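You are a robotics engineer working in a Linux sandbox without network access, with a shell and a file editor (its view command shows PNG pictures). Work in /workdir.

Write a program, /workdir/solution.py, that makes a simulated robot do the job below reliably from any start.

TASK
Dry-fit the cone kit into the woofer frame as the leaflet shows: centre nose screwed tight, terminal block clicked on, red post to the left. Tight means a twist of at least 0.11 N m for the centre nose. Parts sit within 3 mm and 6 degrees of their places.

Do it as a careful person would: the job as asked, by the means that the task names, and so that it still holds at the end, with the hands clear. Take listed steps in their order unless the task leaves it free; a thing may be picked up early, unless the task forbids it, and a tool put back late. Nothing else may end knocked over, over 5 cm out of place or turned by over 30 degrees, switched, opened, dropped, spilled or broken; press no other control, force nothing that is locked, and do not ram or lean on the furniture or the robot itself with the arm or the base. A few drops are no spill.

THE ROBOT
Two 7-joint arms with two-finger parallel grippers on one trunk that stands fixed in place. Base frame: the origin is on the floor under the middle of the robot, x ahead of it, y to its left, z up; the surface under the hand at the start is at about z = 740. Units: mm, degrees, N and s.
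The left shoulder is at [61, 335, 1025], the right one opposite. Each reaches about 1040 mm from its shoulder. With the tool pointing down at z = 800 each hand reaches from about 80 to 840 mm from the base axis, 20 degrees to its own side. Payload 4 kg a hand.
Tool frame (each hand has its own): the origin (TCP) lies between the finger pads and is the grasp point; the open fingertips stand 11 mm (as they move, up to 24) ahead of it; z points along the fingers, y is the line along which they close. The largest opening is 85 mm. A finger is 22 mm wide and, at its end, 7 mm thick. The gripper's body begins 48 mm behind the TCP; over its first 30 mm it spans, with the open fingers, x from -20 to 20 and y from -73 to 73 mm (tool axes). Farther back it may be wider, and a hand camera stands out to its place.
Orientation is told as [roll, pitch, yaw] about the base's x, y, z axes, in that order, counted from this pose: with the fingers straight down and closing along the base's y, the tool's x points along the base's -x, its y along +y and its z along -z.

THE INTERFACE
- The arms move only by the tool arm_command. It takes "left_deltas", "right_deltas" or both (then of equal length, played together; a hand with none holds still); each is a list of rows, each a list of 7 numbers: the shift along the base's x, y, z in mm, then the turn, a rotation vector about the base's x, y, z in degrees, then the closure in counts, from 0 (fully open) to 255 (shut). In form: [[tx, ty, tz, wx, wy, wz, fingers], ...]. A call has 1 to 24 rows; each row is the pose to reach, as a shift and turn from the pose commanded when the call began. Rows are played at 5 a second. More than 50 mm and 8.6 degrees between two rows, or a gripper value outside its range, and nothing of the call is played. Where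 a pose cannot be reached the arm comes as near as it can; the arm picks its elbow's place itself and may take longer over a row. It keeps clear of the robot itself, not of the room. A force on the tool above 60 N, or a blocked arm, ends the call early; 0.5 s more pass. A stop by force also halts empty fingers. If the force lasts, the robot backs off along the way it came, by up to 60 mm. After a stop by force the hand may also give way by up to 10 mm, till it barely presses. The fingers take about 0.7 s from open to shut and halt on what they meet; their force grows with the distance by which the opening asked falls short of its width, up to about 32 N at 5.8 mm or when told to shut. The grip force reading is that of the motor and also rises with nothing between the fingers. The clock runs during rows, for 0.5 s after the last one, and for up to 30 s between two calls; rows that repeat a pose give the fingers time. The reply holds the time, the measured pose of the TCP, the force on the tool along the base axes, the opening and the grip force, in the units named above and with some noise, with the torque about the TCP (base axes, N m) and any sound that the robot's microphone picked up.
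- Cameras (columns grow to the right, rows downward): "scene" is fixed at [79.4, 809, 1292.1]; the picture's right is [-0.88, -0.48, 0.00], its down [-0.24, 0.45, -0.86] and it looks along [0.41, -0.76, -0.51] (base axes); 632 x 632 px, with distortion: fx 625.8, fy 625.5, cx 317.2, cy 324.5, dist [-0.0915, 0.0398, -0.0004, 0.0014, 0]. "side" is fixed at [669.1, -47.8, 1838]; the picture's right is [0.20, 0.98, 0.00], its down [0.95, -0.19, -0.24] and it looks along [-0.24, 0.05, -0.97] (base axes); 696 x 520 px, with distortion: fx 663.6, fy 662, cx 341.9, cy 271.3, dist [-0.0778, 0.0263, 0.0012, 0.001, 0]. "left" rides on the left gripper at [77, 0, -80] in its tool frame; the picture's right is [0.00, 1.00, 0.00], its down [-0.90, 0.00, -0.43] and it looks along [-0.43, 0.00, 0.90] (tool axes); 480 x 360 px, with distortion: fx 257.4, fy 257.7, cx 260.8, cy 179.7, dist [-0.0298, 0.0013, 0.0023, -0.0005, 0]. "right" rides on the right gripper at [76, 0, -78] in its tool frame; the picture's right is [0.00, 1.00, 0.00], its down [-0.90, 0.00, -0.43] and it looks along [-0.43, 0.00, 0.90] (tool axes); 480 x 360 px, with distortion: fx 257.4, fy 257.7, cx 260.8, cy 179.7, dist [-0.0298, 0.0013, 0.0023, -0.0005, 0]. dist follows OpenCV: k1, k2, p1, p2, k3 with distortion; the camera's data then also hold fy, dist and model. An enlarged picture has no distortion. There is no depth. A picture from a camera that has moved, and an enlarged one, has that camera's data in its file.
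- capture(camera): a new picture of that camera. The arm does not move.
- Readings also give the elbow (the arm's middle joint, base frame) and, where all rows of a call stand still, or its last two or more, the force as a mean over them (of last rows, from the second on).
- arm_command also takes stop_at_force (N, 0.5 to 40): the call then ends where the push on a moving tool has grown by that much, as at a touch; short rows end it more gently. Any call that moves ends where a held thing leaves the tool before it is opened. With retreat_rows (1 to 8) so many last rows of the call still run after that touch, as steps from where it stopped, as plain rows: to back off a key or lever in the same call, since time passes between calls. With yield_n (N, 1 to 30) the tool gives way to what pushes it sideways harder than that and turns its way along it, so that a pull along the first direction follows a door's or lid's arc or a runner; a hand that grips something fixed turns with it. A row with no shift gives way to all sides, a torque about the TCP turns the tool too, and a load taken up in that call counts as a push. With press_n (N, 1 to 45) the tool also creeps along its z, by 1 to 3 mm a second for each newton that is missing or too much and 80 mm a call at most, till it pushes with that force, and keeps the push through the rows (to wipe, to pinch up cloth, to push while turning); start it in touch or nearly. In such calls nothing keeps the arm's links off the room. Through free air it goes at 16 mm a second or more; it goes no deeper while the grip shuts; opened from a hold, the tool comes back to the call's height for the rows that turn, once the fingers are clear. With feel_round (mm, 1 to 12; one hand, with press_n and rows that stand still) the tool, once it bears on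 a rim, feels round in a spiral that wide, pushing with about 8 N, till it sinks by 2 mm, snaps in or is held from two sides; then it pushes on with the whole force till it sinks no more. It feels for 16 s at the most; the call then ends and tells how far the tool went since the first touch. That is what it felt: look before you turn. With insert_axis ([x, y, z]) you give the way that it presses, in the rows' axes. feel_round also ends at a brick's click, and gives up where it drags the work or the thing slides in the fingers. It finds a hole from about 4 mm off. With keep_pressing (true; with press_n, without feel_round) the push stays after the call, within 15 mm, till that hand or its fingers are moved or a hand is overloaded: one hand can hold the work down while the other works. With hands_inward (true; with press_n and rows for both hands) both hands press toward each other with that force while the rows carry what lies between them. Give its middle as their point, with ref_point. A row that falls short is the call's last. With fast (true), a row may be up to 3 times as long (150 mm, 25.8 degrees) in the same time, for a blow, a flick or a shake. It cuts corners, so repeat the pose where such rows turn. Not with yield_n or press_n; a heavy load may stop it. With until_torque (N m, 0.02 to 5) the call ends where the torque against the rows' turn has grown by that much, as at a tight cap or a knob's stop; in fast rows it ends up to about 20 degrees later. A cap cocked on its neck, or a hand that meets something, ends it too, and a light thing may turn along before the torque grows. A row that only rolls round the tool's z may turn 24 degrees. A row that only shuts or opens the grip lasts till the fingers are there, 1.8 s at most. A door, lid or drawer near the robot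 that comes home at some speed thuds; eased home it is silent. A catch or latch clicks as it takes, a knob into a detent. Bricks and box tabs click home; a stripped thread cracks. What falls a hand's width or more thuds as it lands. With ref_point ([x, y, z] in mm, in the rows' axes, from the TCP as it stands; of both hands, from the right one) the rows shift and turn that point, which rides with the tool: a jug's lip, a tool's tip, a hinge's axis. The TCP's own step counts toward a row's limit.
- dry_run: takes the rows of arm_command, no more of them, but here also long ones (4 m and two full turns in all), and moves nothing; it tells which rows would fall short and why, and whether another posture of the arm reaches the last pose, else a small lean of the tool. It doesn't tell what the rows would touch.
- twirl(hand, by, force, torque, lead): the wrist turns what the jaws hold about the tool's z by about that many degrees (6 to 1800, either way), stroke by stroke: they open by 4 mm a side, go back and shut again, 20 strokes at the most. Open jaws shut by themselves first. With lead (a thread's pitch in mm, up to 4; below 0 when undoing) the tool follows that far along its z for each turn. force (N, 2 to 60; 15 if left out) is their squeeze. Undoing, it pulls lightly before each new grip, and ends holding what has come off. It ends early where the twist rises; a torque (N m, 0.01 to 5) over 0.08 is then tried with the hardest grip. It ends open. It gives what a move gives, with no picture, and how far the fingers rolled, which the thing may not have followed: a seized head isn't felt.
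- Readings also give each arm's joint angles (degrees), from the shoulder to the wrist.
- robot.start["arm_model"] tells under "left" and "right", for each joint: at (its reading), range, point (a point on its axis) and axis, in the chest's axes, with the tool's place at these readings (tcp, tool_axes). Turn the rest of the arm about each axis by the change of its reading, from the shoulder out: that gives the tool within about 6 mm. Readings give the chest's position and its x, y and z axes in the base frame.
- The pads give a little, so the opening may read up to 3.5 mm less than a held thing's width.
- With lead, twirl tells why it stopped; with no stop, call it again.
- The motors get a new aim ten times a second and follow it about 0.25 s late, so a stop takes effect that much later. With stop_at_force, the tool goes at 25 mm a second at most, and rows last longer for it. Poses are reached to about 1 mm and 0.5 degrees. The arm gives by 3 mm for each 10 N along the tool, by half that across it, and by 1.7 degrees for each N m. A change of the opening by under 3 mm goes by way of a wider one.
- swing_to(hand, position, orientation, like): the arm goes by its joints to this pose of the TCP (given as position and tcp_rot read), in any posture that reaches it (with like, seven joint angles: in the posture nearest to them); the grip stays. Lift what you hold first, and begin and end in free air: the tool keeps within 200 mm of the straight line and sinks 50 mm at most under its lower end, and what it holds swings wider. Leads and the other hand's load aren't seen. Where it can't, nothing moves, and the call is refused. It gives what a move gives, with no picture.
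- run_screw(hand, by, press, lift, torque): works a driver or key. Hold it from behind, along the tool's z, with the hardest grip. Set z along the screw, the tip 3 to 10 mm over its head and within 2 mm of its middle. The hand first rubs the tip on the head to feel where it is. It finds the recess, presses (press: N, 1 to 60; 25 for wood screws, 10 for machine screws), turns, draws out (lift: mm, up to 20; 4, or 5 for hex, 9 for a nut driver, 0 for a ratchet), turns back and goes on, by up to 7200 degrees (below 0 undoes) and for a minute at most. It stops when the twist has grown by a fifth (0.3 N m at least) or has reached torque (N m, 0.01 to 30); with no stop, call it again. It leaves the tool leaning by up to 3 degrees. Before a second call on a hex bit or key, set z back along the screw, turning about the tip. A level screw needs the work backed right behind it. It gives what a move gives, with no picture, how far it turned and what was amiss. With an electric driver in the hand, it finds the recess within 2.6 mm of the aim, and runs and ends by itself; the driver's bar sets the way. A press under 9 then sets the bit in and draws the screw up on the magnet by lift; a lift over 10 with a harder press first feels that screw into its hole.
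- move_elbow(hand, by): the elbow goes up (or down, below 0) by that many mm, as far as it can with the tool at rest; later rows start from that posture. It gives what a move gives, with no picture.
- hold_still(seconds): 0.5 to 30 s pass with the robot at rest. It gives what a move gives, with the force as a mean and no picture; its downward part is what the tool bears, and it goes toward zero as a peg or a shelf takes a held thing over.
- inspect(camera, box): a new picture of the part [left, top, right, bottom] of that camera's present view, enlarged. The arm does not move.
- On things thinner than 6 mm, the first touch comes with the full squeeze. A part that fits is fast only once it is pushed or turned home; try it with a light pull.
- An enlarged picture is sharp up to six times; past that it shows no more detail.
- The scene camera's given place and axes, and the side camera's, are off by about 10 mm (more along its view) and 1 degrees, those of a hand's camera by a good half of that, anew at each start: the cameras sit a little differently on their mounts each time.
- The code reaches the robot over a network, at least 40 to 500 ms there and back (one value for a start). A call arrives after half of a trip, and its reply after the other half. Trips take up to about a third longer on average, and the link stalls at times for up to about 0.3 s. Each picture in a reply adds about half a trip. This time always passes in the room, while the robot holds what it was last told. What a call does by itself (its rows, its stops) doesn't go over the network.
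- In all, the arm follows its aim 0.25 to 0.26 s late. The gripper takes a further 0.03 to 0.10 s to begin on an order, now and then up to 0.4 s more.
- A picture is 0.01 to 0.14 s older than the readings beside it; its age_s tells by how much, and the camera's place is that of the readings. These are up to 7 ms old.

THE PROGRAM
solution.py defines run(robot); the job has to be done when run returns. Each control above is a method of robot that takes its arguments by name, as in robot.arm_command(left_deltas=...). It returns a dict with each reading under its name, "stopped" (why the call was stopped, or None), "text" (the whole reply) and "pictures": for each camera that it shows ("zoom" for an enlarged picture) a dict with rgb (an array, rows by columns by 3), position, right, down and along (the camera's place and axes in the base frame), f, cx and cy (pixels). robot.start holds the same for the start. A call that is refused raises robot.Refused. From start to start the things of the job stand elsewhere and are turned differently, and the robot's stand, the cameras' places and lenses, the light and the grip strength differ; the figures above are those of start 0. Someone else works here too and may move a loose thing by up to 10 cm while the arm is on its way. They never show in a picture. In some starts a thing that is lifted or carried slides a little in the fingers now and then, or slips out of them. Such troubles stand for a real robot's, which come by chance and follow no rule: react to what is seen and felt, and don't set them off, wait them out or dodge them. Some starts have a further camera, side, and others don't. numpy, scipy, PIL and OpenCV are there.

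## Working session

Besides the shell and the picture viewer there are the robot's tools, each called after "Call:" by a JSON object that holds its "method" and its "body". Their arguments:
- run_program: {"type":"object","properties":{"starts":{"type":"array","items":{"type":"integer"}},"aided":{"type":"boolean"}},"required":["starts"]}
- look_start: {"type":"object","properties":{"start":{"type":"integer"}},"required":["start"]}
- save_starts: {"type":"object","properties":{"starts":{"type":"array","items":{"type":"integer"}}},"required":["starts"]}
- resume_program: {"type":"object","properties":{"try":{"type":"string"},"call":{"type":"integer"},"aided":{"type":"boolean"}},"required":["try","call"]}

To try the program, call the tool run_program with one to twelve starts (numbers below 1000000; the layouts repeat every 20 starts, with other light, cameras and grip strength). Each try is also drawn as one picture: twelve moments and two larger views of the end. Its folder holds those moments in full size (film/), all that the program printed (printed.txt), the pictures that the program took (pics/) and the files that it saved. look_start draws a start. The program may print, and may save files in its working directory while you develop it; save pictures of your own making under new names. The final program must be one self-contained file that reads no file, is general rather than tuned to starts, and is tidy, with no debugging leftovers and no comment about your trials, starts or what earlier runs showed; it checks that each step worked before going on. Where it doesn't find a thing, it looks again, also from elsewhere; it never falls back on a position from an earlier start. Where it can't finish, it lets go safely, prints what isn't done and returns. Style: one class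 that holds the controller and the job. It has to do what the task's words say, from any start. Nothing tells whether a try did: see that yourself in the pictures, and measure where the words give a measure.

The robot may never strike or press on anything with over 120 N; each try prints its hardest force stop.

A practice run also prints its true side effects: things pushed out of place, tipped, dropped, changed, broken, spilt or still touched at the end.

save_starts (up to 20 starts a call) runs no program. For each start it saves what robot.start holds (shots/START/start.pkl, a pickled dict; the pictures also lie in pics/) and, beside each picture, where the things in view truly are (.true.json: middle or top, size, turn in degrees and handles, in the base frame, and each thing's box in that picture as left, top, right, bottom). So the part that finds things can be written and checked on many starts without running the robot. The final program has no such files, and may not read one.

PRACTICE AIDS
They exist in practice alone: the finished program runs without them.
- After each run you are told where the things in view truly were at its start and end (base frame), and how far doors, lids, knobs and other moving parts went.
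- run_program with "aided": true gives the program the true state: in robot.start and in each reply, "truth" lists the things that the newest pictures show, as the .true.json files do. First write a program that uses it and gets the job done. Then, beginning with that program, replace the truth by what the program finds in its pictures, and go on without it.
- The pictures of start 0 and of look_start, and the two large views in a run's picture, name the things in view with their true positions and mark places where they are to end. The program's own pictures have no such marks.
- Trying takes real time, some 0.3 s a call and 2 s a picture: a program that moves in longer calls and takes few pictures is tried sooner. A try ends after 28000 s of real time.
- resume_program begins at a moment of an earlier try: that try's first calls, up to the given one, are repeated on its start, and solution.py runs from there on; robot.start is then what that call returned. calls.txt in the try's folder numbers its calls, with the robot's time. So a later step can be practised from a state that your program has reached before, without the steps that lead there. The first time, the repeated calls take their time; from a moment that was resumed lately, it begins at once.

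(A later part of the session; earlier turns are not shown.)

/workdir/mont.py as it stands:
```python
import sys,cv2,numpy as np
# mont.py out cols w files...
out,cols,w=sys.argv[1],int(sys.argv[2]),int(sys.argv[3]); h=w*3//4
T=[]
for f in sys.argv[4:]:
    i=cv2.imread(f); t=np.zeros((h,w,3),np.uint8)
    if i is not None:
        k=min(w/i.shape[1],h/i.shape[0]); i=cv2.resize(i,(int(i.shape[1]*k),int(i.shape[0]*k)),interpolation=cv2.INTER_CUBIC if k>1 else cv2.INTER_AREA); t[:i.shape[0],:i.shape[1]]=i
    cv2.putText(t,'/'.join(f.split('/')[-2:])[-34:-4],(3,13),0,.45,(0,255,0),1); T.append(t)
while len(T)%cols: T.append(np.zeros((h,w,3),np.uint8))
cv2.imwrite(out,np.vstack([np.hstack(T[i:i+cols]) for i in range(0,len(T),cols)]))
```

Call:
{"method": "run_program", "body": {"starts": [0,1,2,3,4,5,6,7,8,9], "aided": true}}

```text
start 0: the program ran to its end; ended at 23 s after 16 calls; force stops 0; side effects: none; picture: runs/014_start0/film.png
truly, at the start (base frame, mm): voice coil middle [595.0, -3.0, 769.0], turned 69.0 degrees; spider ring middle [417.0, 442.0, 746.0], turned -2.0 degrees; woofer cone middle [387.0, 259.0, 755.0], turned -1.0 degrees; treble cone middle [548.0, -85.0, 750.0], turned 114.0 degrees; gasket arc middle [414.0, -143.0, 745.0], turned -142.0 degrees; gasket arc middle [470.0, -402.0, 745.0], turned 118.0 degrees; gasket arc middle [543.0, -230.0, 745.0], turned 81.0 degrees; gasket arc middle [359.0, -275.0, 745.0], turned 64.0 degrees; centre nose middle [660.0, -270.0, 760.0], turned 178.0 degrees; terminal block middle [642.0, -324.0, 750.0], turned -57.0 degrees; woofer frame middle [466.0, 60.0, 782.0], turned -90.0 degrees; leaflet middle [799.0, 97.0, 873.0], turned -95.0 degrees
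truly, at the end (base frame, mm): voice coil middle [595.0, -3.0, 769.0], turned 69.0 degrees; spider ring middle [417.0, 442.0, 746.0], turned -2.0 degrees; woofer cone middle [387.0, 259.0, 755.0], turned -1.0 degrees; treble cone middle [548.0, -85.0, 750.0], turned 114.0 degrees; gasket arc middle [414.0, -143.0, 745.0], turned -142.0 degrees; gasket arc middle [470.0, -402.0, 745.0], turned 118.0 degrees; gasket arc middle [543.0, -230.0, 745.0], turned 81.0 degrees; gasket arc middle [359.0, -275.0, 745.0], turned 64.0 degrees; centre nose middle [660.0, -270.0, 760.0], turned 178.0 degrees; terminal block middle [642.0, -324.0, 750.0], turned -57.0 degrees; woofer frame middle [466.0, 60.0, 782.0], turned -90.0 degrees
left [ 448.  104. 1037.    0.    0.    0.]
 t 4.1 [500.6, 331.7, 1110.7] [0.0, 0.0, 90.1] F [-0.1, -0.12, -0.24] M [0.0, -0.01, -0.06] w 85.0 0.1 el 356.1 q7 86.5  
right [ 404. -221. 1096.    0.   -0.    0.]
 t 8.1 [500.9, -329.9, 1110.0] [-0.1, 0.2, -90.2] F [0.0, -0.27, -0.2] M [-0.02, 0.0, -0.02] w 85.3 0.0 el -414.3 q7 75.9  
 t 9.2 [500.0, 330.5, 1109.9] [0.0, 0.0, 90.0] F [-0.15, 0.01, 0.02] M [-0.03, 0.0, 0.01] w 85.0 0.1 el 355.8 q7 86.3  
(358, 480, 3) 353.7 375.8 259.9
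(358, 480, 3) 355.4 110.5 259.7
 t 12.4 [499.6, 100.0, 1110.6] [0.0, 0.0, 90.0] F [0.12, -0.44, -0.23] M [0.04, 0.02, 0.01] w 85.0 0.0 el 278.1 q7 56.4  
(358, 480, 3) 353.7 375.8 259.9
(358, 480, 3) 355.4 110.5 259.7
 t 16.6 [500.8, -329.6, 1109.0] [-0.1, 0.2, -90.2] F [0.1, -0.13, -0.3] M [-0.01, 0.02, 0.03] w 85.3 0.0 el -414.3 q7 75.9  
(358, 480, 3) 353.7 375.8 259.9
(358, 480, 3) 355.4 110.5 259.7
 t 19.8 [498.9, -101.6, 1110.4] [-0.1, 0.2, -90.2] F [-0.1, 0.2, -0.13] M [0.0, 0.0, 0.03] w 85.3 0.0 el -319.5 q7 47.2  
(358, 480, 3) 353.7 375.8 259.9
(358, 480, 3) 355.4 110.5 259.7
{'at': [-37.47, 19.31, -75.08, 88.74, 18.7, 86.24, 142.02], 'range': [[-175.0, 175.0], [-126.0, 126.0], [-175.0, 175.0], [2.0, 145.0], [-175.0, 175.0], [-117.0, 117.0], [-175.0, 175.0]], 'point': [[60.0, -330.0, -128.4], [56.7, -334.3, 0.0], [108.1, -381.7, 198.5], [159.7, -419.1, 399.1], [320.0, -286.2, 387.7], [403.1, -221.0, 380.9], [403.2, -220.8, 213.5]], 'axis': [[0.0, 0.0, 1.0], [0.6084, 0.7937, 0.0], [-0.2625, 0.2012, -0.9437], [-0.5671, 0.7592, 0.3196], [-0.7863, -0.6145, 0.0644], [-0.6158, 0.7879, -0.0004], [-0.0012, -0.0005, 1.0]], 'slides': [False, False, False, False, False, False, False], 'tcp': [403.4, -220.7, 71.4], 'tool_axes': [[-1.0, -0.0005, -0.0012], [-0.0005, 1.0, 0.0005], [0.0012, 0.0005, -1.0]]}

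start 1: the program ran to its end; ended at 24 s after 16 calls; force stops 0; side effects: none; picture: runs/014_start1/film.png
truly, at the start (base frame, mm): voice coil middle [317.0, 32.0, 769.0], turned -172.0 degrees; spider ring middle [316.0, 366.0, 746.0], turned -149.0 degrees; woofer cone middle [546.0, 275.0, 755.0], turned -111.0 degrees; treble cone middle [577.0, -84.0, 750.0], turned -76.0 degrees; gasket arc middle [436.0, -374.0, 745.0], turned 78.0 degrees; gasket arc middle [365.0, -259.0, 745.0], turned -159.0 degrees; gasket arc middle [544.0, -337.0, 745.0], turned -86.0 degrees; gasket arc middle [484.0, -95.0, 745.0], turned -129.0 degrees; centre nose middle [684.0, -200.0, 760.0], turned -164.0 degrees; terminal block middle [712.0, -281.0, 750.0], turned -27.0 degrees; woofer frame middle [466.0, 60.0, 782.0], turned -90.0 degrees; leaflet middle [761.0, 116.0, 873.0], turned -92.0 degrees
truly, at the end (base frame, mm): voice coil middle [317.0, 32.0, 769.0], turned -172.0 degrees; spider ring middle [316.0, 366.0, 746.0], turned -149.0 degrees; woofer cone middle [546.0, 275.0, 755.0], turned -111.0 degrees; treble cone middle [577.0, -84.0, 750.0], turned -76.0 degrees; gasket arc middle [436.0, -374.0, 745.0], turned 78.0 degrees; gasket arc middle [365.0, -259.0, 745.0], turned -159.0 degrees; gasket arc middle [544.0, -337.0, 745.0], turned -86.0 degrees; gasket arc middle [484.0, -95.0, 745.0], turned -129.0 degrees; centre nose middle [684.0, -200.0, 760.0], turned -164.0 degrees; terminal block middle [712.0, -281.0, 750.0], turned -27.0 degrees; woofer frame middle [466.0, 60.0, 782.0], turned -90.0 degrees; leaflet middle [761.0, 116.0, 873.0], turned -92.0 degrees
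left [ 373.   46. 1052.    0.    0.    0.]
 t 4.1 [501.0, 328.9, 1109.6] [0.1, 0.1, 90.2] F [0.16, 0.0, 0.28] M [0.0, -0.01, -0.01] w 84.9 0.1 el 337.7 q7 89.6  
right [ 404. -219. 1087.    0.   -0.    0.]
 t 8.1 [498.8, -329.7, 1110.3] [-0.1, -0.1, -90.0] F [0.12, -0.05, -0.24] M [0.02, 0.01, -0.02] w 85.1 0.0 el -411.2 q7 76.0  
 t 9.3 [500.4, 329.8, 1109.6] [0.1, 0.1, 90.1] F [-0.22, -0.03, 0.06] M [0.01, -0.01, -0.04] w 84.9 0.1 el 339.5 q7 89.7  
(358, 480, 3) 353.7 375.8 259.9
(358, 480, 3) 355.4 110.5 259.7
 t 12.7 [500.6, 100.4, 1109.9] [0.1, 0.1, 90.1] F [0.05, -0.07, -0.34] M [0.02, -0.02, 0.01] w 84.9 0.1 el 263.5 q7 60.1  
(358, 480, 3) 353.7 375.8 259.9
(358, 480, 3) 355.4 110.5 259.7
 t 17.1 [498.8, -329.7, 1110.3] [-0.1, -0.1, -90.0] F [0.33, 0.01, 0.18] M [-0.04, -0.02, -0.02] w 85.1 0.0 el -411.2 q7 76.0  
(358, 480, 3) 353.7 375.8 259.9
(358, 480, 3) 355.4 110.5 259.7
 t 20.4 [500.2, -100.6, 1109.2] [-0.1, -0.1, -90.0] F [-0.03, -0.06, 0.29] M [0.01, 0.01, 0.02] w 85.1 0.1 el -316.0 q7 47.2  
(358, 480, 3) 353.7 375.8 259.9
(358, 480, 3) 355.4 110.5 259.7
{'at': [-36.8, 19.77, -74.53, 90.1, 19.12, 84.67, 141.38], 'range': [[-175.0, 175.0], [-126.0, 126.0], [-175.0, 175.0], [2.0, 145.0], [-175.0, 175.0], [-117.0, 117.0], [-175.0, 175.0]], 'point': [[60.0, -330.0, -128.4], [56.8, -334.3, 0.0], [109.9, -382.0, 198.0], [163.3, -419.8, 398.0], [321.8, -285.4, 381.0], [404.1, -219.4, 371.2], [404.2, -219.2, 203.8]], 'axis': [[0.0, 0.0, 1.0], [0.5991, 0.8007, 0.0], [-0.2708, 0.2026, -0.9411], [-0.5665, 0.7569, 0.326], [-0.7778, -0.6217, 0.0918], [-0.6244, 0.7811, -0.0003], [-0.001, -0.0005, 1.0]], 'slides': [False, False, False, False, False, False, False], 'tcp': [404.3, -219.1, 61.7], 'tool_axes': [[-1.0, -0.0003, -0.001], [-0.0003, 1.0, 0.0005], [0.001, 0.0005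, -1.0]]}

start 2: the program ran to its end; ended at 23 s after 16 calls; force stops 0; side effects: none; picture: runs/014_start2/film.png
truly, at the start (base frame, mm): voice coil middle [402.0, 173.0, 769.0], turned 53.0 degrees; spider ring middle [420.0, 269.0, 746.0], turned -99.0 degrees; woofer cone middle [613.0, 302.0, 755.0], turned -43.0 degrees; treble cone middle [549.0, -131.0, 750.0], turned -160.0 degrees; gasket arc middle [418.0, -334.0, 745.0], turned 95.0 degrees; gasket arc middle [672.0, -322.0, 745.0], turned -169.0 degrees; gasket arc middle [415.0, 19.0, 745.0], turned 83.0 degrees; gasket arc middle [465.0, -185.0, 745.0], turned -76.0 degrees; centre nose middle [731.0, -136.0, 760.0], turned -140.0 degrees; terminal block middle [677.0, -113.0, 750.0], turned 132.0 degrees; woofer frame middle [566.0, 60.0, 782.0], turned -90.0 degrees; leaflet middle [834.0, 122.0, 873.0], turned -92.0 degrees
truly, at the end (base frame, mm): voice coil middle [402.0, 173.0, 769.0], turned 53.0 degrees; spider ring middle [420.0, 269.0, 746.0], turned -99.0 degrees; woofer cone middle [613.0, 302.0, 755.0], turned -43.0 degrees; treble cone middle [549.0, -131.0, 750.0], turned -160.0 degrees; gasket arc middle [418.0, -334.0, 745.0], turned 95.0 degrees; gasket arc middle [672.0, -322.0, 745.0], turned -169.0 degrees; gasket arc middle [415.0, 19.0, 745.0], turned 83.0 degrees; gasket arc middle [465.0, -185.0, 745.0], turned -76.0 degrees; centre nose middle [731.0, -136.0, 760.0], turned -140.0 degrees; terminal block middle [677.0, -113.0, 750.0], turned 132.0 degrees; woofer frame middle [566.0, 60.0, 782.0], turned -90.0 degrees
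left [513. 179. 998.   0.   0.   0.]
 t 4.1 [501.1, 329.3, 1110.0] [0.0, 0.2, 90.2] F [-0.22, 0.04, 0.37] M [0.02, -0.01, -0.01] w 85.2 0.1 el 380.9 q7 81.5  
right [ 488. -239. 1064.    0.   -0.    0.]
 t 8.1 [498.9, -329.8, 1110.1] [0.2, 0.1, -89.9] F [0.26, -0.22, -0.25] M [0.03, -0.01, -0.01] w 85.2 0.2 el -409.4 q7 76.6  
 t 9.3 [501.1, 329.3, 1109.9] [0.0, 0.2, 90.1] F [-0.02, -0.01, 0.55] M [0.02, 0.0, 0.01] w 85.2 0.1 el 380.9 q7 81.5  
(358, 480, 3) 353.7 375.8 259.9
(358, 480, 3) 355.4 110.5 259.7
 t 12.6 [499.6, 100.7, 1108.7] [0.0, 0.2, 90.2] F [0.15, -0.01, -0.29] M [-0.03, -0.05, 0.03] w 85.2 0.0 el 298.3 q7 52.1  
(358, 480, 3) 353.7 375.8 259.9
(358, 480, 3) 355.4 110.5 259.7
 t 16.9 [499.0, -329.8, 1110.0] [0.2, 0.1, -89.9] F [0.01, 0.25, 0.05] M [0.02, 0.02, -0.02] w 85.2 0.2 el -409.4 q7 76.6  
(358, 480, 3) 353.7 375.8 259.9
(358, 480, 3) 355.4 110.5 259.7
 t 20.2 [501.2, -99.7, 1109.2] [0.1, 0.0, -90.0] F [0.1, 0.06, 0.13] M [0.02, 0.01, 0.0] w 85.2 0.1 el -313.5 q7 47.5  
(358, 480, 3) 353.7 375.8 259.9
(358, 480, 3) 355.4 110.5 259.7
{'at': [-27.83, 31.32, -67.64, 80.57, 28.8, 86.77, 141.8], 'range': [[-175.0, 175.0], [-126.0, 126.0], [-175.0, 175.0], [2.0, 145.0], [-175.0, 175.0], [-117.0, 117.0], [-175.0, 175.0]], 'point': [[60.0, -330.0, -128.4], [57.5, -334.8, 0.0], [151.2, -391.4, 179.7], [244.6, -438.0, 362.5], [404.8, -304.9, 354.1], [487.9, -239.3, 348.3], [488.0, -239.1, 180.8]], 'axis': [[0.0, 0.0, 1.0], [0.4669, 0.8843, 0.0], [-0.4596, 0.2427, -0.8543], [-0.521, 0.7053, 0.4807], [-0.7848, -0.6172, 0.055], [-0.6182, 0.786, -0.0004], [-0.0014, -0.0005, 1.0]], 'slides': [False, False, False, False, False, False, False], 'tcp': [488.2, -239.0, 38.8], 'tool_axes': [[-1.0, 0.0003, -0.0014], [0.0003, 1.0, 0.0005], [0.0014, 0.0005, -1.0]]}

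start 3: the program ran to its end; ended at 23 s after 16 calls; force stops 0; side effects: none; picture: runs/014_start3/film.png
truly, at the start (base frame, mm): voice coil middle [343.0, 94.0, 769.0], turned -148.0 degrees; spider ring middle [571.0, 370.0, 746.0], turned -31.0 degrees; woofer cone middle [487.0, 207.0, 755.0], turned -17.0 degrees; treble cone middle [528.0, -120.0, 750.0], turned -11.0 degrees; gasket arc middle [414.0, -196.0, 745.0], turned 140.0 degrees; gasket arc middle [378.0, -293.0, 745.0], turned 178.0 degrees; gasket arc middle [667.0, -111.0, 745.0], turned -122.0 degrees; gasket arc middle [622.0, -339.0, 745.0], turned -56.0 degrees; centre nose middle [595.0, -238.0, 760.0], turned -89.0 degrees; terminal block middle [780.0, -258.0, 750.0], turned -82.0 degrees; woofer frame middle [516.0, 10.0, 782.0], turned -90.0 degrees; leaflet middle [848.0, 35.0, 873.0], turned -86.0 degrees
truly, at the end (base frame, mm): voice coil middle [343.0, 94.0, 769.0], turned -148.0 degrees; spider ring middle [571.0, 370.0, 746.0], turned -31.0 degrees; woofer cone middle [487.0, 207.0, 755.0], turned -17.0 degrees; treble cone middle [528.0, -120.0, 750.0], turned -11.0 degrees; gasket arc middle [414.0, -196.0, 745.0], turned 140.0 degrees; gasket arc middle [378.0, -293.0, 745.0], turned 178.0 degrees; gasket arc middle [667.0, -111.0, 745.0], turned -122.0 degrees; gasket arc middle [622.0, -339.0, 745.0], turned -56.0 degrees; centre nose middle [595.0, -238.0, 760.0], turned -89.0 degrees; terminal block middle [780.0, -258.0, 750.0], turned -82.0 degrees; round grille middle [510.0, 570.0, 744.0], turned -90.0 degrees; bezel ring middle [410.0, 570.0, 755.0], turned -90.0 degrees; torn driver middle [610.0, 570.0, 754.0], turned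 -90.0 degrees
left [ 499.  216. 1037.    0.    0.    0.]
 t 4.1 [499.6, 329.2, 1110.4] [-0.1, -0.2, 90.3] F [-0.3, -0.23, 0.07] M [0.0, -0.01, -0.05] w 85.0 0.1 el 351.8 q7 86.2  
right [ 413. -203. 1084.    0.   -0.    0.]
 t 8.1 [501.2, -330.5, 1110.0] [-0.2, 0.1, -89.9] F [-0.06, -0.12, 0.2] M [0.0, -0.01, 0.02] w 85.0 0.0 el -418.4 q7 75.7  
 t 9.3 [499.6, 329.1, 1110.3] [-0.1, -0.2, 90.2] F [0.04, 0.24, 0.03] M [-0.04, 0.01, 0.02] w 85.0 0.1 el 351.8 q7 86.2  
(358, 480, 3) 353.7 375.8 259.9
(358, 480, 3) 355.4 110.5 259.7
 t 12.6 [499.8, 99.6, 1110.9] [-0.1, -0.2, 90.2] F [0.21, -0.37, 0.1] M [-0.02, 0.02, -0.01] w 85.0 0.1 el 275.1 q7 56.5  
(358, 480, 3) 353.7 375.8 259.9
(358, 480, 3) 355.4 110.5 259.7
 t 17.0 [500.1, -330.1, 1110.3] [-0.1, 0.1, -89.9] F [-0.14, -0.1, -0.07] M [0.0, 0.02, 0.03] w 85.0 0.0 el -411.9 q7 75.7  
(358, 480, 3) 353.7 375.8 259.9
(358, 480, 3) 355.4 110.5 259.7
 t 20.3 [499.4, -99.5, 1110.5] [0.2, 0.1, -90.0] F [0.12, -0.11, -0.26] M [0.01, -0.01, 0.0] w 85.0 0.0 el -319.4 q7 46.5  
(358, 480, 3) 353.7 375.8 259.9
(358, 480, 3) 355.4 110.5 259.7
{'at': [-32.1, 22.91, -74.81, 88.46, 22.14, 85.5, 136.7], 'range': [[-175.0, 175.0], [-126.0, 126.0], [-175.0, 175.0], [2.0, 145.0], [-175.0, 175.0], [-117.0, 117.0], [-175.0, 175.0]], 'point': [[60.0, -330.0, -128.4], [57.1, -334.6, 0.0], [123.1, -383.5, 193.8], [188.6, -422.6, 390.0], [336.0, -275.7, 376.3], [412.7, -203.1, 368.1], [412.8, -202.9, 200.6]], 'axis': [[0.0, 0.0, 1.0], [0.5314, 0.8472, 0.0], [-0.3297, 0.2068, -0.9211], [-0.6139, 0.6943, 0.3756], [-0.7258, -0.6835, 0.0772], [-0.6856, 0.728, -0.0001], [-0.001, -0.0008, 1.0]], 'slides': [False, False, False, False, False, False, False], 'tcp': [412.9, -202.8, 58.6], 'tool_axes': [[-1.0, 0.0004, -0.001], [0.0004, 1.0, 0.0008], [0.001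, 0.0008, -1.0]]}

start 4: the program ran to its end; ended at 23 s after 16 calls; force stops 0; side effects: none; picture: runs/014_start4/film.png
truly, at the start (base frame, mm): voice coil middle [379.0, 235.0, 769.0], turned 60.0 degrees; spider ring middle [277.0, 303.0, 746.0], turned -95.0 degrees; woofer cone middle [515.0, 346.0, 755.0], turned -94.0 degrees; treble cone middle [562.0, 4.0, 750.0], turned -35.0 degrees; gasket arc middle [300.0, -147.0, 745.0], turned 76.0 degrees; gasket arc middle [381.0, -444.0, 745.0], turned -157.0 degrees; gasket arc middle [406.0, -340.0, 745.0], turned 86.0 degrees; gasket arc middle [394.0, -197.0, 745.0], turned -35.0 degrees; centre nose middle [544.0, -210.0, 760.0], turned -97.0 degrees; terminal block middle [591.0, -265.0, 750.0], turned -97.0 degrees; woofer frame middle [416.0, 10.0, 782.0], turned -90.0 degrees; leaflet middle [730.0, -62.0, 873.0], turned -89.0 degrees
truly, at the end (base frame, mm): voice coil middle [379.0, 235.0, 769.0], turned 60.0 degrees; spider ring middle [277.0, 303.0, 746.0], turned -95.0 degrees; woofer cone middle [515.0, 346.0, 755.0], turned -94.0 degrees; treble cone middle [562.0, 4.0, 750.0], turned -35.0 degrees; gasket arc middle [300.0, -147.0, 745.0], turned 76.0 degrees; gasket arc middle [381.0, -444.0, 745.0], turned -157.0 degrees; gasket arc middle [406.0, -340.0, 745.0], turned 86.0 degrees; gasket arc middle [394.0, -197.0, 745.0], turned -35.0 degrees; centre nose middle [544.0, -210.0, 760.0], turned -97.0 degrees; terminal block middle [591.0, -265.0, 750.0], turned -97.0 degrees; torn driver middle [510.0, 570.0, 754.0], turned -90.0 degrees; round grille middle [410.0, 570.0, 744.0], turned -90.0 degrees
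left [ 433.  156. 1074.    0.    0.    0.]
 t 4.1 [500.7, 329.9, 1110.4] [0.1, 0.2, 89.8] F [0.05, -0.07, 0.24] M [0.0, 0.01, 0.0] w 85.3 0.1 el 375.2 q7 83.2  
right [ 481. -253. 1024.    0.    0.   -0.]
 t 8.2 [499.9, -330.4, 1110.3] [0.2, 0.1, -90.2] F [-0.05, 0.31, -0.09] M [0.02, 0.01, -0.01] w 85.2 0.0 el -393.2 q7 80.3  
 t 9.5 [500.7, 329.8, 1110.5] [0.1, 0.2, 89.8] F [-0.04, 0.11, 0.35] M [0.01, 0.02, 0.03] w 85.3 0.0 el 375.2 q7 83.2  
(358, 480, 3) 353.7 375.8 259.9
(358, 480, 3) 355.4 110.5 259.7
 t 12.7 [499.6, 100.2, 1109.9] [0.1, 0.1, 89.9] F [0.11, -0.16, 0.0] M [-0.02, 0.0, 0.02] w 85.3 0.2 el 292.1 q7 53.4  
(358, 480, 3) 353.7 375.8 259.9
(358, 480, 3) 355.4 110.5 259.7
 t 16.9 [499.9, -330.0, 1109.3] [0.2, 0.1, -90.2] F [-0.26, -0.09, 0.08] M [0.0, -0.02, 0.01] w 85.2 0.1 el -390.0 q7 80.3  
(358, 480, 3) 353.7 375.8 259.9
(358, 480, 3) 355.4 110.5 259.7
 t 20.2 [500.1, -99.9, 1110.2] [0.0, 0.0, -90.2] F [0.15, 0.49, -0.02] M [0.01, -0.01, -0.01] w 85.2 0.1 el -300.5 q7 50.8  
(358, 480, 3) 353.7 375.8 259.9
(358, 480, 3) 355.4 110.5 259.7
{'at': [-25.93, 26.74, -55.17, 88.19, 22.39, 76.82, 148.49], 'range': [[-175.0, 175.0], [-126.0, 126.0], [-175.0, 175.0], [2.0, 145.0], [-175.0, 175.0], [-117.0, 117.0], [-175.0, 175.0]], 'point': [[60.0, -330.0, -128.4], [57.7, -334.8, 0.0], [140.0, -382.0, 187.9], [222.5, -418.0, 378.1], [392.9, -306.7, 332.8], [480.7, -252.7, 308.6], [480.7, -252.8, 141.1]], 'axis': [[0.0, 0.0, 1.0], [0.4373, 0.8993, 0.0], [-0.4047, 0.1968, -0.893], [-0.4095, 0.8342, 0.3694], [-0.83, -0.5087, 0.2287], [-0.5229, 0.8524, -0.0015], [-0.0002, 0.0017, 1.0]], 'slides': [False, False, False, False, False, False, False], 'tcp': [480.7, -253.0, -0.9], 'tool_axes': [[-1.0, -0.0002, -0.0002], [-0.0002, 1.0, -0.0016], [0.0002, -0.0017, -1.0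]]}

start 5: the program ran to its end; ended at 22 s after 16 calls; force stops 0; side effects: none; picture: runs/014_start5/film.png
truly, at the start (base frame, mm): voice coil middle [411.0, 412.0, 769.0], turned 47.0 degrees; spider ring middle [295.0, 251.0, 746.0], turned 11.0 degrees; woofer cone middle [454.0, 220.0, 755.0], turned 166.0 degrees; treble cone middle [501.0, -117.0, 750.0], turned -17.0 degrees; gasket arc middle [423.0, -190.0, 745.0], turned 100.0 degrees; gasket arc middle [318.0, -203.0, 745.0], turned -138.0 degrees; gasket arc middle [260.0, -3.0, 745.0], turned -117.0 degrees; gasket arc middle [630.0, -233.0, 745.0], turned 180.0 degrees; centre nose middle [365.0, -313.0, 760.0], turned -88.0 degrees; terminal block middle [511.0, -328.0, 750.0], turned 96.0 degrees; woofer frame middle [416.0, 10.0, 782.0], turned -90.0 degrees; leaflet middle [758.0, 25.0, 873.0], turned -91.0 degrees
truly, at the end (base frame, mm): voice coil middle [411.0, 412.0, 769.0], turned 47.0 degrees; spider ring middle [295.0, 251.0, 746.0], turned 11.0 degrees; woofer cone middle [454.0, 220.0, 755.0], turned 166.0 degrees; treble cone middle [501.0, -117.0, 750.0], turned -17.0 degrees; gasket arc middle [423.0, -190.0, 745.0], turned 100.0 degrees; gasket arc middle [318.0, -203.0, 745.0], turned -138.0 degrees; gasket arc middle [260.0, -3.0, 745.0], turned -117.0 degrees; gasket arc middle [630.0, -233.0, 745.0], turned 180.0 degrees; centre nose middle [365.0, -313.0, 760.0], turned -88.0 degrees; terminal block middle [511.0, -328.0, 750.0], turned 96.0 degrees; torn driver middle [510.0, 570.0, 754.0], turned -90.0 degrees; round grille middle [410.0, 570.0, 744.0], turned -90.0 degrees
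left [ 496.  223. 1045.    0.    0.    0.]
 t 4.0 [498.4, 329.2, 1110.9] [-0.2, 0.1, 90.1] F [-0.16, -0.38, 0.23] M [0.02, -0.01, 0.0] w 85.3 0.0 el 415.2 q7 75.3  
right [ 430. -162. 1096.    0.    0.    0.]
 t 8.0 [500.5, -331.3, 1110.3] [-0.1, 0.0, -90.1] F [-0.04, -0.08, -0.09] M [-0.02, -0.02, -0.02] w 85.0 0.0 el -374.9 q7 83.6  
 t 9.2 [499.3, 329.6, 1109.6] [-0.2, 0.1, 90.0] F [0.28, 0.06, -0.12] M [0.04, -0.02, -0.02] w 85.3 0.0 el 416.6 q7 75.3  
(358, 480, 3) 353.7 375.8 259.9
(358, 480, 3) 355.4 110.5 259.7
 t 12.3 [501.3, 101.3, 1111.2] [-0.1, -0.1, 90.1] F [-0.09, -0.25, -0.2] M [0.04, -0.01, -0.02] w 85.3 0.0 el 321.0 q7 46.8  
(358, 480, 3) 353.7 375.8 259.9
(358, 480, 3) 355.4 110.5 259.7
 t 16.4 [500.4, -331.1, 1110.4] [-0.1, 0.0, -90.0] F [-0.05, -0.01, -0.05] M [0.01, 0.0, 0.0] w 85.0 0.1 el -372.4 q7 83.6  
(358, 480, 3) 353.7 375.8 259.9
(358, 480, 3) 355.4 110.5 259.7
 t 19.5 [499.4, -99.0, 1109.8] [-0.1, 0.0, -90.0] F [-0.09, -0.42, 0.12] M [-0.02, 0.01, -0.01] w 85.0 0.1 el -287.7 q7 53.6  
(358, 480, 3) 353.7 375.8 259.9
(358, 480, 3) 355.4 110.5 259.7
{'at': [-8.74, 18.03, -46.19, 81.42, 12.93, 85.96, 143.09], 'range': [[-175.0, 175.0], [-126.0, 126.0], [-175.0, 175.0], [2.0, 145.0], [-175.0, 175.0], [-117.0, 117.0], [-175.0, 175.0]], 'point': [[60.0, -330.0, -128.4], [59.2, -335.3, 0.0], [122.6, -351.5, 200.1], [183.3, -356.4, 401.5], [345.8, -226.4, 388.4], [430.2, -162.8, 381.0], [430.1, -162.6, 213.5]], 'axis': [[0.0, 0.0, 1.0], [0.152, 0.9884, 0.0], [-0.3059, 0.047, -0.9509], [-0.5731, 0.7885, 0.2233], [-0.7974, -0.5994, 0.0699], [-0.6009, 0.7994, 0.0002], [-0.0003, -0.0005, 1.0]], 'slides': [False, False, False, False, False, False, False], 'tcp': [430.1, -162.5, 71.5], 'tool_axes': [[-1.0, -0.0003, -0.0003], [-0.0003, 1.0, 0.0005], [0.0003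, 0.0005, -1.0]]}

start 6: the program ran to its end; ended at 24 s after 16 calls; force stops 0; side effects: none; picture: runs/014_start6/film.png
truly, at the start (base frame, mm): voice coil middle [361.0, 161.0, 769.0], turned -124.0 degrees; spider ring middle [267.0, 259.0, 746.0], turned 145.0 degrees; woofer cone middle [479.0, 317.0, 755.0], turned -149.0 degrees; treble cone middle [496.0, -221.0, 750.0], turned -135.0 degrees; gasket arc middle [309.0, -172.0, 745.0], turned 67.0 degrees; gasket arc middle [236.0, -103.0, 745.0], turned -86.0 degrees; gasket arc middle [444.0, -121.0, 745.0], turned -26.0 degrees; gasket arc middle [328.0, -296.0, 745.0], turned -111.0 degrees; centre nose middle [563.0, -269.0, 760.0], turned 155.0 degrees; terminal block middle [614.0, -260.0, 750.0], turned 38.0 degrees; woofer frame middle [416.0, 10.0, 782.0], turned -90.0 degrees
truly, at the end (base frame, mm): voice coil middle [361.0, 161.0, 769.0], turned -124.0 degrees; spider ring middle [267.0, 259.0, 746.0], turned 145.0 degrees; woofer cone middle [479.0, 317.0, 755.0], turned -149.0 degrees; treble cone middle [496.0, -221.0, 750.0], turned -135.0 degrees; gasket arc middle [309.0, -172.0, 745.0], turned 67.0 degrees; gasket arc middle [236.0, -103.0, 745.0], turned -86.0 degrees; gasket arc middle [444.0, -121.0, 745.0], turned -26.0 degrees; gasket arc middle [328.0, -296.0, 745.0], turned -111.0 degrees; centre nose middle [563.0, -269.0, 760.0], turned 155.0 degrees; terminal block middle [614.0, -260.0, 750.0], turned 38.0 degrees; torn driver middle [510.0, 570.0, 754.0], turned -90.0 degrees; round grille middle [410.0, 570.0, 744.0], turned -90.0 degrees
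left [ 416.  196. 1102.    0.   -0.    0.]
 t 4.1 [500.0, 329.7, 1109.5] [0.0, -0.3, 90.2] F [-0.03, 0.16, -0.02] M [-0.01, 0.03, -0.02] w 85.0 0.0 el 350.4 q7 87.3  
right [ 413. -203. 1107.    0.   -0.    0.]
 t 8.1 [500.5, -329.5, 1110.0] [0.0, -0.1, -89.8] F [-0.12, 0.06, -0.07] M [0.01, 0.01, 0.0] w 85.3 0.0 el -392.5 q7 79.1  
 t 9.3 [499.6, 331.2, 1109.7] [-0.2, 0.2, 90.1] F [0.05, -0.44, -0.04] M [-0.05, 0.0, 0.0] w 85.0 0.1 el 352.9 q7 87.9  
(358, 480, 3) 353.7 375.8 259.9
(358, 480, 3) 355.4 110.5 259.7
 t 12.6 [499.3, 98.5, 1110.0] [-0.1, 0.1, 90.1] F [0.01, -0.2, 0.08] M [0.02, -0.01, 0.04] w 85.0 0.1 el 273.0 q7 57.5  
(358, 480, 3) 353.7 375.8 259.9
(358, 480, 3) 355.4 110.5 259.7
 t 16.9 [500.4, -329.6, 1110.1] [0.0, -0.1, -89.8] F [-0.38, 0.02, 0.07] M [0.02, 0.02, -0.01] w 85.3 0.1 el -395.9 q7 79.1  
(358, 480, 3) 353.7 375.8 259.9
(358, 480, 3) 355.4 110.5 259.7
 t 20.4 [500.4, -99.7, 1109.8] [0.0, -0.1, -89.8] F [0.11, 0.01, 0.04] M [-0.04, -0.02, -0.02] w 85.3 0.1 el -305.9 q7 50.1  
(358, 480, 3) 353.7 375.8 259.9
(358, 480, 3) 355.4 110.5 259.7
{'at': [-26.81, 16.95, -62.69, 84.75, 15.03, 87.29, 144.45], 'range': [[-175.0, 175.0], [-126.0, 126.0], [-175.0, 175.0], [2.0, 145.0], [-175.0, 175.0], [-117.0, 117.0], [-175.0, 175.0]], 'point': [[60.0, -330.0, -128.4], [57.6, -334.8, 0.0], [109.4, -368.1, 201.2], [160.7, -390.8, 404.1], [326.6, -264.7, 396.3], [412.6, -203.0, 391.4], [412.7, -202.7, 224.0]], 'axis': [[0.0, 0.0, 1.0], [0.451, 0.8925, 0.0], [-0.2602, 0.1315, -0.9566], [-0.5517, 0.7928, 0.259], [-0.8129, -0.5806, 0.0457], [-0.5812, 0.8138, 0.0], [-0.0014, -0.001, 1.0]], 'slides': [False, False, False, False, False, False, False], 'tcp': [412.9, -202.6, 81.9], 'tool_axes': [[-1.0, 0.0003, -0.0014], [0.0003, 1.0, 0.001], [0.0014, 0.001, -1.0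]]}

start 7: the program ran to its end; ended at 26 s after 16 calls; force stops 0; side effects: none; picture: runs/014_start7/film.png
truly, at the start (base frame, mm): voice coil middle [536.0, 89.0, 769.0], turned 59.0 degrees; spider ring middle [399.0, 273.0, 746.0], turned -167.0 degrees; woofer cone middle [561.0, 291.0, 755.0], turned 56.0 degrees; treble cone middle [457.0, -219.0, 750.0], turned -96.0 degrees; gasket arc middle [317.0, -14.0, 745.0], turned -62.0 degrees; gasket arc middle [389.0, -449.0, 745.0], turned -96.0 degrees; gasket arc middle [661.0, -311.0, 745.0], turned -38.0 degrees; gasket arc middle [312.0, -137.0, 745.0], turned -119.0 degrees; centre nose middle [636.0, -179.0, 760.0], turned -34.0 degrees; terminal block middle [443.0, -367.0, 750.0], turned -144.0 degrees; woofer frame middle [467.0, -40.0, 782.0], turned -90.0 degrees; leaflet middle [789.0, 46.0, 873.0], turned -93.0 degrees; torn driver middle [560.0, 520.0, 754.0], turned -90.0 degrees
truly, at the end (base frame, mm): voice coil middle [536.0, 89.0, 769.0], turned 59.0 degrees; spider ring middle [399.0, 273.0, 746.0], turned -167.0 degrees; woofer cone middle [561.0, 291.0, 755.0], turned 56.0 degrees; treble cone middle [457.0, -219.0, 750.0], turned -96.0 degrees; gasket arc middle [317.0, -14.0, 745.0], turned -62.0 degrees; gasket arc middle [389.0, -449.0, 745.0], turned -96.0 degrees; gasket arc middle [661.0, -311.0, 745.0], turned -38.0 degrees; gasket arc middle [312.0, -137.0, 745.0], turned -119.0 degrees; centre nose middle [636.0, -179.0, 760.0], turned -34.0 degrees; terminal block middle [443.0, -367.0, 750.0], turned -144.0 degrees; torn driver middle [560.0, 520.0, 754.0], turned -90.0 degrees; round grille middle [460.0, 520.0, 744.0], turned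 -90.0 degrees; bezel ring middle [360.0, 520.0, 755.0], turned -90.0 degrees
left [ 521.  156. 1016.    0.    0.    0.]
 t 4.2 [499.3, 329.7, 1110.1] [0.0, -0.1, 90.0] F [-0.02, -0.09, 0.01] M [-0.02, 0.02, 0.05] w 85.4 0.0 el 355.2 q7 86.3  
right [ 410. -208. 1091.    0.    0.    0.]
 t 8.3 [500.1, -330.1, 1109.7] [-0.1, -0.1, -89.7] F [0.16, -0.21, -0.27] M [0.01, 0.04, 0.02] w 85.2 0.1 el -412.7 q7 76.4  
 t 9.7 [499.4, 329.7, 1110.0] [0.0, -0.1, 90.0] F [0.16, 0.21, 0.02] M [0.0, -0.01, 0.01] w 85.4 0.1 el 355.2 q7 86.3  
(358, 480, 3) 353.7 375.8 259.9
(358, 480, 3) 355.4 110.5 259.7
 t 13.5 [499.7, 100.7, 1110.0] [0.0, -0.1, 90.0] F [0.36, -0.23, 0.01] M [-0.04, 0.0, 0.02] w 85.4 0.0 el 276.3 q7 56.6  
(358, 480, 3) 353.7 375.8 259.9
(358, 480, 3) 355.4 110.5 259.7
 t 18.5 [500.1, -330.0, 1109.8] [-0.1, -0.1, -89.7] F [-0.04, -0.17, -0.1] M [0.0, -0.02, -0.02] w 85.2 0.0 el -412.7 q7 76.4  
(358, 480, 3) 353.7 375.8 259.9
(358, 480, 3) 355.4 110.5 259.7
 t 22.3 [500.7, -99.3, 1110.3] [-0.1, -0.1, -89.7] F [-0.01, 0.1, -0.05] M [-0.02, -0.02, 0.04] w 85.2 0.1 el -313.7 q7 47.5  
(358, 480, 3) 353.7 375.8 259.9
(358, 480, 3) 355.4 110.5 259.7
{'at': [-32.94, 20.81, -73.09, 87.87, 19.93, 86.02, 139.56], 'range': [[-175.0, 175.0], [-126.0, 126.0], [-175.0, 175.0], [2.0, 145.0], [-175.0, 175.0], [-117.0, 117.0], [-175.0, 175.0]], 'point': [[60.0, -330.0, -128.4], [57.1, -334.5, 0.0], [116.3, -380.5, 196.7], [175.3, -416.5, 395.5], [329.7, -276.9, 383.4], [410.0, -208.2, 376.1], [410.0, -208.0, 208.7]], 'axis': [[0.0, 0.0, 1.0], [0.5438, 0.8392, 0.0], [-0.2981, 0.1932, -0.9348], [-0.5924, 0.7305, 0.3399], [-0.759, -0.6474, 0.0685], [-0.649, 0.7608, -0.0002], [-0.0008, -0.0004, 1.0]], 'slides': [False, False, False, False, False, False, False], 'tcp': [410.1, -207.9, 66.6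], 'tool_axes': [[-1.0, -0.0004, -0.0008], [-0.0004, 1.0, 0.0004], [0.0008, 0.0004, -1.0]]}

start 8: the program ran to its end; ended at 21 s after 16 calls; force stops 0; side effects: none; picture: runs/014_start8/film.png
truly, at the start (base frame, mm): voice coil middle [549.0, 216.0, 769.0], turned -137.0 degrees; spider ring middle [311.0, 337.0, 746.0], turned 2.0 degrees; woofer cone middle [475.0, 370.0, 755.0], turned -158.0 degrees; treble cone middle [577.0, -20.0, 750.0], turned 116.0 degrees; gasket arc middle [277.0, 121.0, 745.0], turned -107.0 degrees; gasket arc middle [413.0, -399.0, 745.0], turned -79.0 degrees; gasket arc middle [471.0, -85.0, 745.0], turned 160.0 degrees; gasket arc middle [314.0, -120.0, 745.0], turned 70.0 degrees; centre nose middle [527.0, -217.0, 760.0], turned -19.0 degrees; terminal block middle [393.0, -238.0, 750.0], turned 86.0 degrees; woofer frame middle [416.0, 60.0, 782.0], turned -90.0 degrees; leaflet middle [759.0, 13.0, 873.0], turned -93.0 degrees; torn driver middle [510.0, 620.0, 754.0], turned -90.0 degrees; round grille middle [410.0, 620.0, 744.0], turned -90.0 degrees; bezel ring middle [310.0, 620.0, 755.0], turned -90.0 degrees
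truly, at the end (base frame, mm): voice coil middle [549.0, 216.0, 769.0], turned -137.0 degrees; spider ring middle [311.0, 337.0, 746.0], turned 2.0 degrees; woofer cone middle [475.0, 370.0, 755.0], turned -158.0 degrees; treble cone middle [577.0, -20.0, 750.0], turned 116.0 degrees; gasket arc middle [277.0, 121.0, 745.0], turned -107.0 degrees; gasket arc middle [413.0, -399.0, 745.0], turned -79.0 degrees; gasket arc middle [471.0, -85.0, 745.0], turned 160.0 degrees; gasket arc middle [314.0, -120.0, 745.0], turned 70.0 degrees; centre nose middle [527.0, -217.0, 760.0], turned -19.0 degrees; terminal block middle [393.0, -238.0, 750.0], turned 86.0 degrees; torn driver middle [510.0, 620.0, 754.0], turned -90.0 degrees; round grille middle [410.0, 620.0, 744.0], turned -90.0 degrees; bezel ring middle [310.0, 620.0, 755.0], turned -90.0 degrees; driver middle [390.0, 720.0, 754.0], turned -90.0 degrees
left [ 490.  385. 1071.    0.    0.    0.]
 t 2.5 [494.9, 353.6, 1093.2] [-0.1, -0.3, 52.2] F [-0.3, 0.0, 1.0] M [-0.01, 0.0, 0.02] w 85.4 0.0 el 117.7 q7 -175.3  
right [ 452.  -81. 1037.    0.    0.    0.]
 t 6.6 [500.3, -330.5, 1110.5] [0.0, 0.1, -90.2] F [0.25, 0.43, -0.17] M [0.0, -0.01, -0.01] w 85.2 0.1 el -328.3 q7 91.4  
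 t 7.5 [494.0, 352.5, 1094.3] [-0.2, -0.2, 52.2] F [0.0, 0.4, 0.1] M [-0.01, 0.01, -0.01] w 85.4 0.0 el 119.5 q7 -175.3  
(358, 480, 3) 353.7 375.8 259.9
(358, 480, 3) 355.4 110.5 259.7
 t 9.0 [493.7, 346.5, 1093.2] [-0.1, -0.3, 52.0] F [-0.7, 0.7, -0.6] M [-0.01, 0.01, 0.01] w 85.4 0.1 el 116.9 q7 -175.7  
(358, 480, 3) 353.7 375.8 259.9
(358, 480, 3) 355.4 110.5 259.7
 t 13.4 [500.2, -330.4, 1110.6] [0.0, 0.1, -90.1] F [0.19, -0.18, 0.03] M [0.02, 0.0, 0.02] w 85.2 0.0 el -328.3 q7 91.4  
(358, 480, 3) 353.7 375.8 259.9
(358, 480, 3) 355.4 110.5 259.7
 t 17.1 [501.1, -100.8, 1109.3] [0.0, 0.1, -90.1] F [-0.15, 0.17, -0.14] M [-0.01, 0.0, -0.04] w 85.2 0.1 el -249.1 q7 62.5  
(358, 480, 3) 353.7 375.8 259.9
(358, 480, 3) 355.4 110.5 259.7
{'at': [20.83, 23.23, -17.33, 80.03, 6.9, 77.78, 141.7], 'range': [[-175.0, 175.0], [-126.0, 126.0], [-175.0, 175.0], [2.0, 145.0], [-175.0, 175.0], [-117.0, 117.0], [-175.0, 175.0]], 'point': [[60.0, -330.0, -128.4], [61.9, -335.0, 0.0], [141.7, -311.5, 193.3], [215.5, -276.9, 387.4], [371.6, -145.6, 344.0], [452.7, -81.3, 321.6], [452.6, -81.1, 154.1]], 'axis': [[0.0, 0.0, 1.0], [-0.3556, 0.9346, 0.0], [-0.3687, -0.1403, -0.9189], [-0.5953, 0.7949, 0.1175], [-0.767, -0.6057, 0.2118], [-0.6198, 0.7848, 0.0001], [0.0001, -0.0001, 1.0]], 'slides': [False, False, False, False, False, False, False], 'tcp': [452.6, -81.1, 12.1], 'tool_axes': [[-1.0, 0.0, 0.0001], [0.0, 1.0, 0.0001], [-0.0001, 0.0001, -1.0]]}

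start 9: the program ran to its end; ended at 30 s after 16 calls; force stops 0; side effects: none; picture: runs/014_start9/film.png
truly, at the start (base frame, mm): voice coil middle [315.0, 287.0, 769.0], turned -98.0 degrees; spider ring middle [376.0, 404.0, 746.0], turned -37.0 degrees; woofer cone middle [488.0, 245.0, 755.0], turned 105.0 degrees; treble cone middle [617.0, -57.0, 750.0], turned 106.0 degrees; gasket arc middle [445.0, -251.0, 745.0], turned 10.0 degrees; gasket arc middle [325.0, -266.0, 745.0], turned -27.0 degrees; gasket arc middle [515.0, -84.0, 745.0], turned 46.0 degrees; gasket arc middle [564.0, -213.0, 745.0], turned 106.0 degrees; centre nose middle [710.0, -152.0, 760.0], turned 85.0 degrees; terminal block middle [681.0, -204.0, 750.0], turned -64.0 degrees; woofer frame middle [466.0, 60.0, 782.0], turned -90.0 degrees; leaflet middle [790.0, 109.0, 873.0], turned -97.0 degrees
truly, at the end (base frame, mm): voice coil middle [315.0, 287.0, 769.0], turned -98.0 degrees; spider ring middle [376.0, 404.0, 746.0], turned -37.0 degrees; woofer cone middle [488.0, 245.0, 755.0], turned 105.0 degrees; treble cone middle [617.0, -57.0, 750.0], turned 106.0 degrees; gasket arc middle [445.0, -251.0, 745.0], turned 10.0 degrees; gasket arc middle [325.0, -266.0, 745.0], turned -27.0 degrees; gasket arc middle [515.0, -84.0, 745.0], turned 46.0 degrees; gasket arc middle [564.0, -213.0, 745.0], turned 106.0 degrees; centre nose middle [710.0, -152.0, 760.0], turned 85.0 degrees; terminal block middle [681.0, -204.0, 750.0], turned -64.0 degrees; woofer frame middle [466.0, 60.0, 782.0], turned -90.0 degrees
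left [ 511.  184. 1027.    0.    0.    0.]
 t 4.3 [499.6, 329.5, 1109.8] [0.1, 0.0, 89.9] F [-0.18, 0.05, 0.11] M [0.0, 0.05, -0.04] w 85.0 0.0 el 379.0 q7 82.1  
right [ 489. -238. 1031.    0.   -0.    0.]
 t 8.6 [498.8, -330.1, 1109.3] [0.2, 0.1, -90.1] F [-0.03, -0.22, -0.35] M [0.0, -0.03, -0.04] w 85.3 0.0 el -406.3 q7 77.7  
 t 10.2 [499.6, 329.6, 1109.8] [0.1, 0.0, 89.9] F [0.28, 0.25, 0.19] M [0.01, -0.02, -0.02] w 85.0 0.1 el 379.0 q7 82.1  
(358, 480, 3) 353.7 375.8 259.9
(358, 480, 3) 355.4 110.5 259.7
 t 14.9 [499.4, 101.0, 1110.7] [0.1, 0.0, 89.9] F [0.08, -0.01, 0.27] M [-0.02, 0.0, 0.0] w 85.0 0.0 el 295.4 q7 52.7  
(358, 480, 3) 353.7 375.8 259.9
(358, 480, 3) 355.4 110.5 259.7
 t 20.9 [498.8, -330.1, 1109.2] [0.2, 0.1, -90.1] F [-0.25, 0.09, 0.05] M [-0.02, 0.0, 0.04] w 85.3 0.1 el -406.3 q7 77.7  
(358, 480, 3) 353.7 375.8 259.9
(358, 480, 3) 355.4 110.5 259.7
 t 25.6 [500.8, -99.1, 1111.0] [0.0, -0.1, -90.2] F [0.17, 0.08, 0.07] M [-0.01, -0.04, -0.03] w 85.3 0.1 el -312.6 q7 48.0  
(358, 480, 3) 353.7 375.8 259.9
(358, 480, 3) 355.4 110.5 259.7
{'at': [-26.54, 31.2, -63.31, 85.14, 28.01, 80.76, 142.11], 'range': [[-175.0, 175.0], [-126.0, 126.0], [-175.0, 175.0], [2.0, 145.0], [-175.0, 175.0], [-117.0, 117.0], [-175.0, 175.0]], 'point': [[60.0, -330.0, -128.4], [57.6, -334.8, 0.0], [152.2, -389.2, 180.0], [246.6, -433.2, 362.9], [406.0, -302.2, 332.6], [488.5, -237.8, 315.7], [488.7, -237.7, 148.3]], 'axis': [[0.0, 0.0, 1.0], [0.4469, 0.8946, 0.0], [-0.4634, 0.2315, -0.8554], [-0.4831, 0.7433, 0.4628], [-0.7795, -0.6058, 0.1593], [-0.6137, 0.7895, -0.0009], [-0.0016, -0.0001, 1.0]], 'slides': [False, False, False, False, False, False, False], 'tcp': [488.9, -237.7, 6.2], 'tool_axes': [[-1.0, 0.0005, -0.0016], [0.0005, 1.0, 0.0001], [0.0016, 0.0001, -1.0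]]}
```

```bash
cd /workdir; ls runs; ls -la --time-style=full-iso runs/*/printed.txt | tail -11
```

```text
002_start0
003_start0
004_start0
005_start0
006_start0
007_start0
008_start0
009_start0
010_start0
011_start0
012_start0
013_start0
014_start0
014_start1
014_start2
014_start3
014_start4
014_start5
014_start6
014_start7
014_start8
014_start9
-rw-r--r-- 1 agent agent   1718 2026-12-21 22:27:57.158222042 +0000 runs/013_start0/printed.txt
-rw-r--r-- 1 agent agent   1807 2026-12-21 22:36:42.330240142 +0000 runs/014_start0/printed.txt
-rw-r--r-- 1 agent agent   1814 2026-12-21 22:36:42.506240148 +0000 runs/014_start1/printed.txt
-rw-r--r-- 1 agent agent   1796 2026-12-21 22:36:14.862239195 +0000 runs/014_start2/printed.txt
-rw-r--r-- 1 agent agent   1805 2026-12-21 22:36:14.918239197 +0000 runs/014_start3/printed.txt
-rw-r--r-- 1 agent agent   1804 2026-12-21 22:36:43.718240190 +0000 runs/014_start4/printed.txt
-rw-r--r-- 1 agent agent   1821 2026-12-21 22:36:14.874239196 +0000 runs/014_start5/printed.txt
-rw-r--r-- 1 agent agent   1804 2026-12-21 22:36:12.230703130 +0000 runs/014_start6/printed.txt
-rw-r--r-- 1 agent agent   1817 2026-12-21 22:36:45.566240254 +0000 runs/014_start7/printed.txt
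-rw-r--r-- 1 agent agent   1796 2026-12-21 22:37:08.090241030 +0000 runs/014_start8/printed.txt
-rw-r--r-- 1 agent agent   1807 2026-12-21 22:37:10.662241119 +0000 runs/014_start9/printed.txt
```

```bash
cd /workdir; ls runs/014_start2/pics | grep png | tr '\n' ' '; python mont.py pics/m1.png 4 480 $(ls runs/014_start2/pics/*zoom.png) $(ls runs/014_start7/pics/*zoom.png)
```

```text
000_left.png 000_right.png 000_scene.png 000_side.png 005_zoom.png 006_zoom.png 008_zoom.png 009_zoom.png 013_zoom.png 014_zoom.png 016_zoom.png 017_zoom.png 
```

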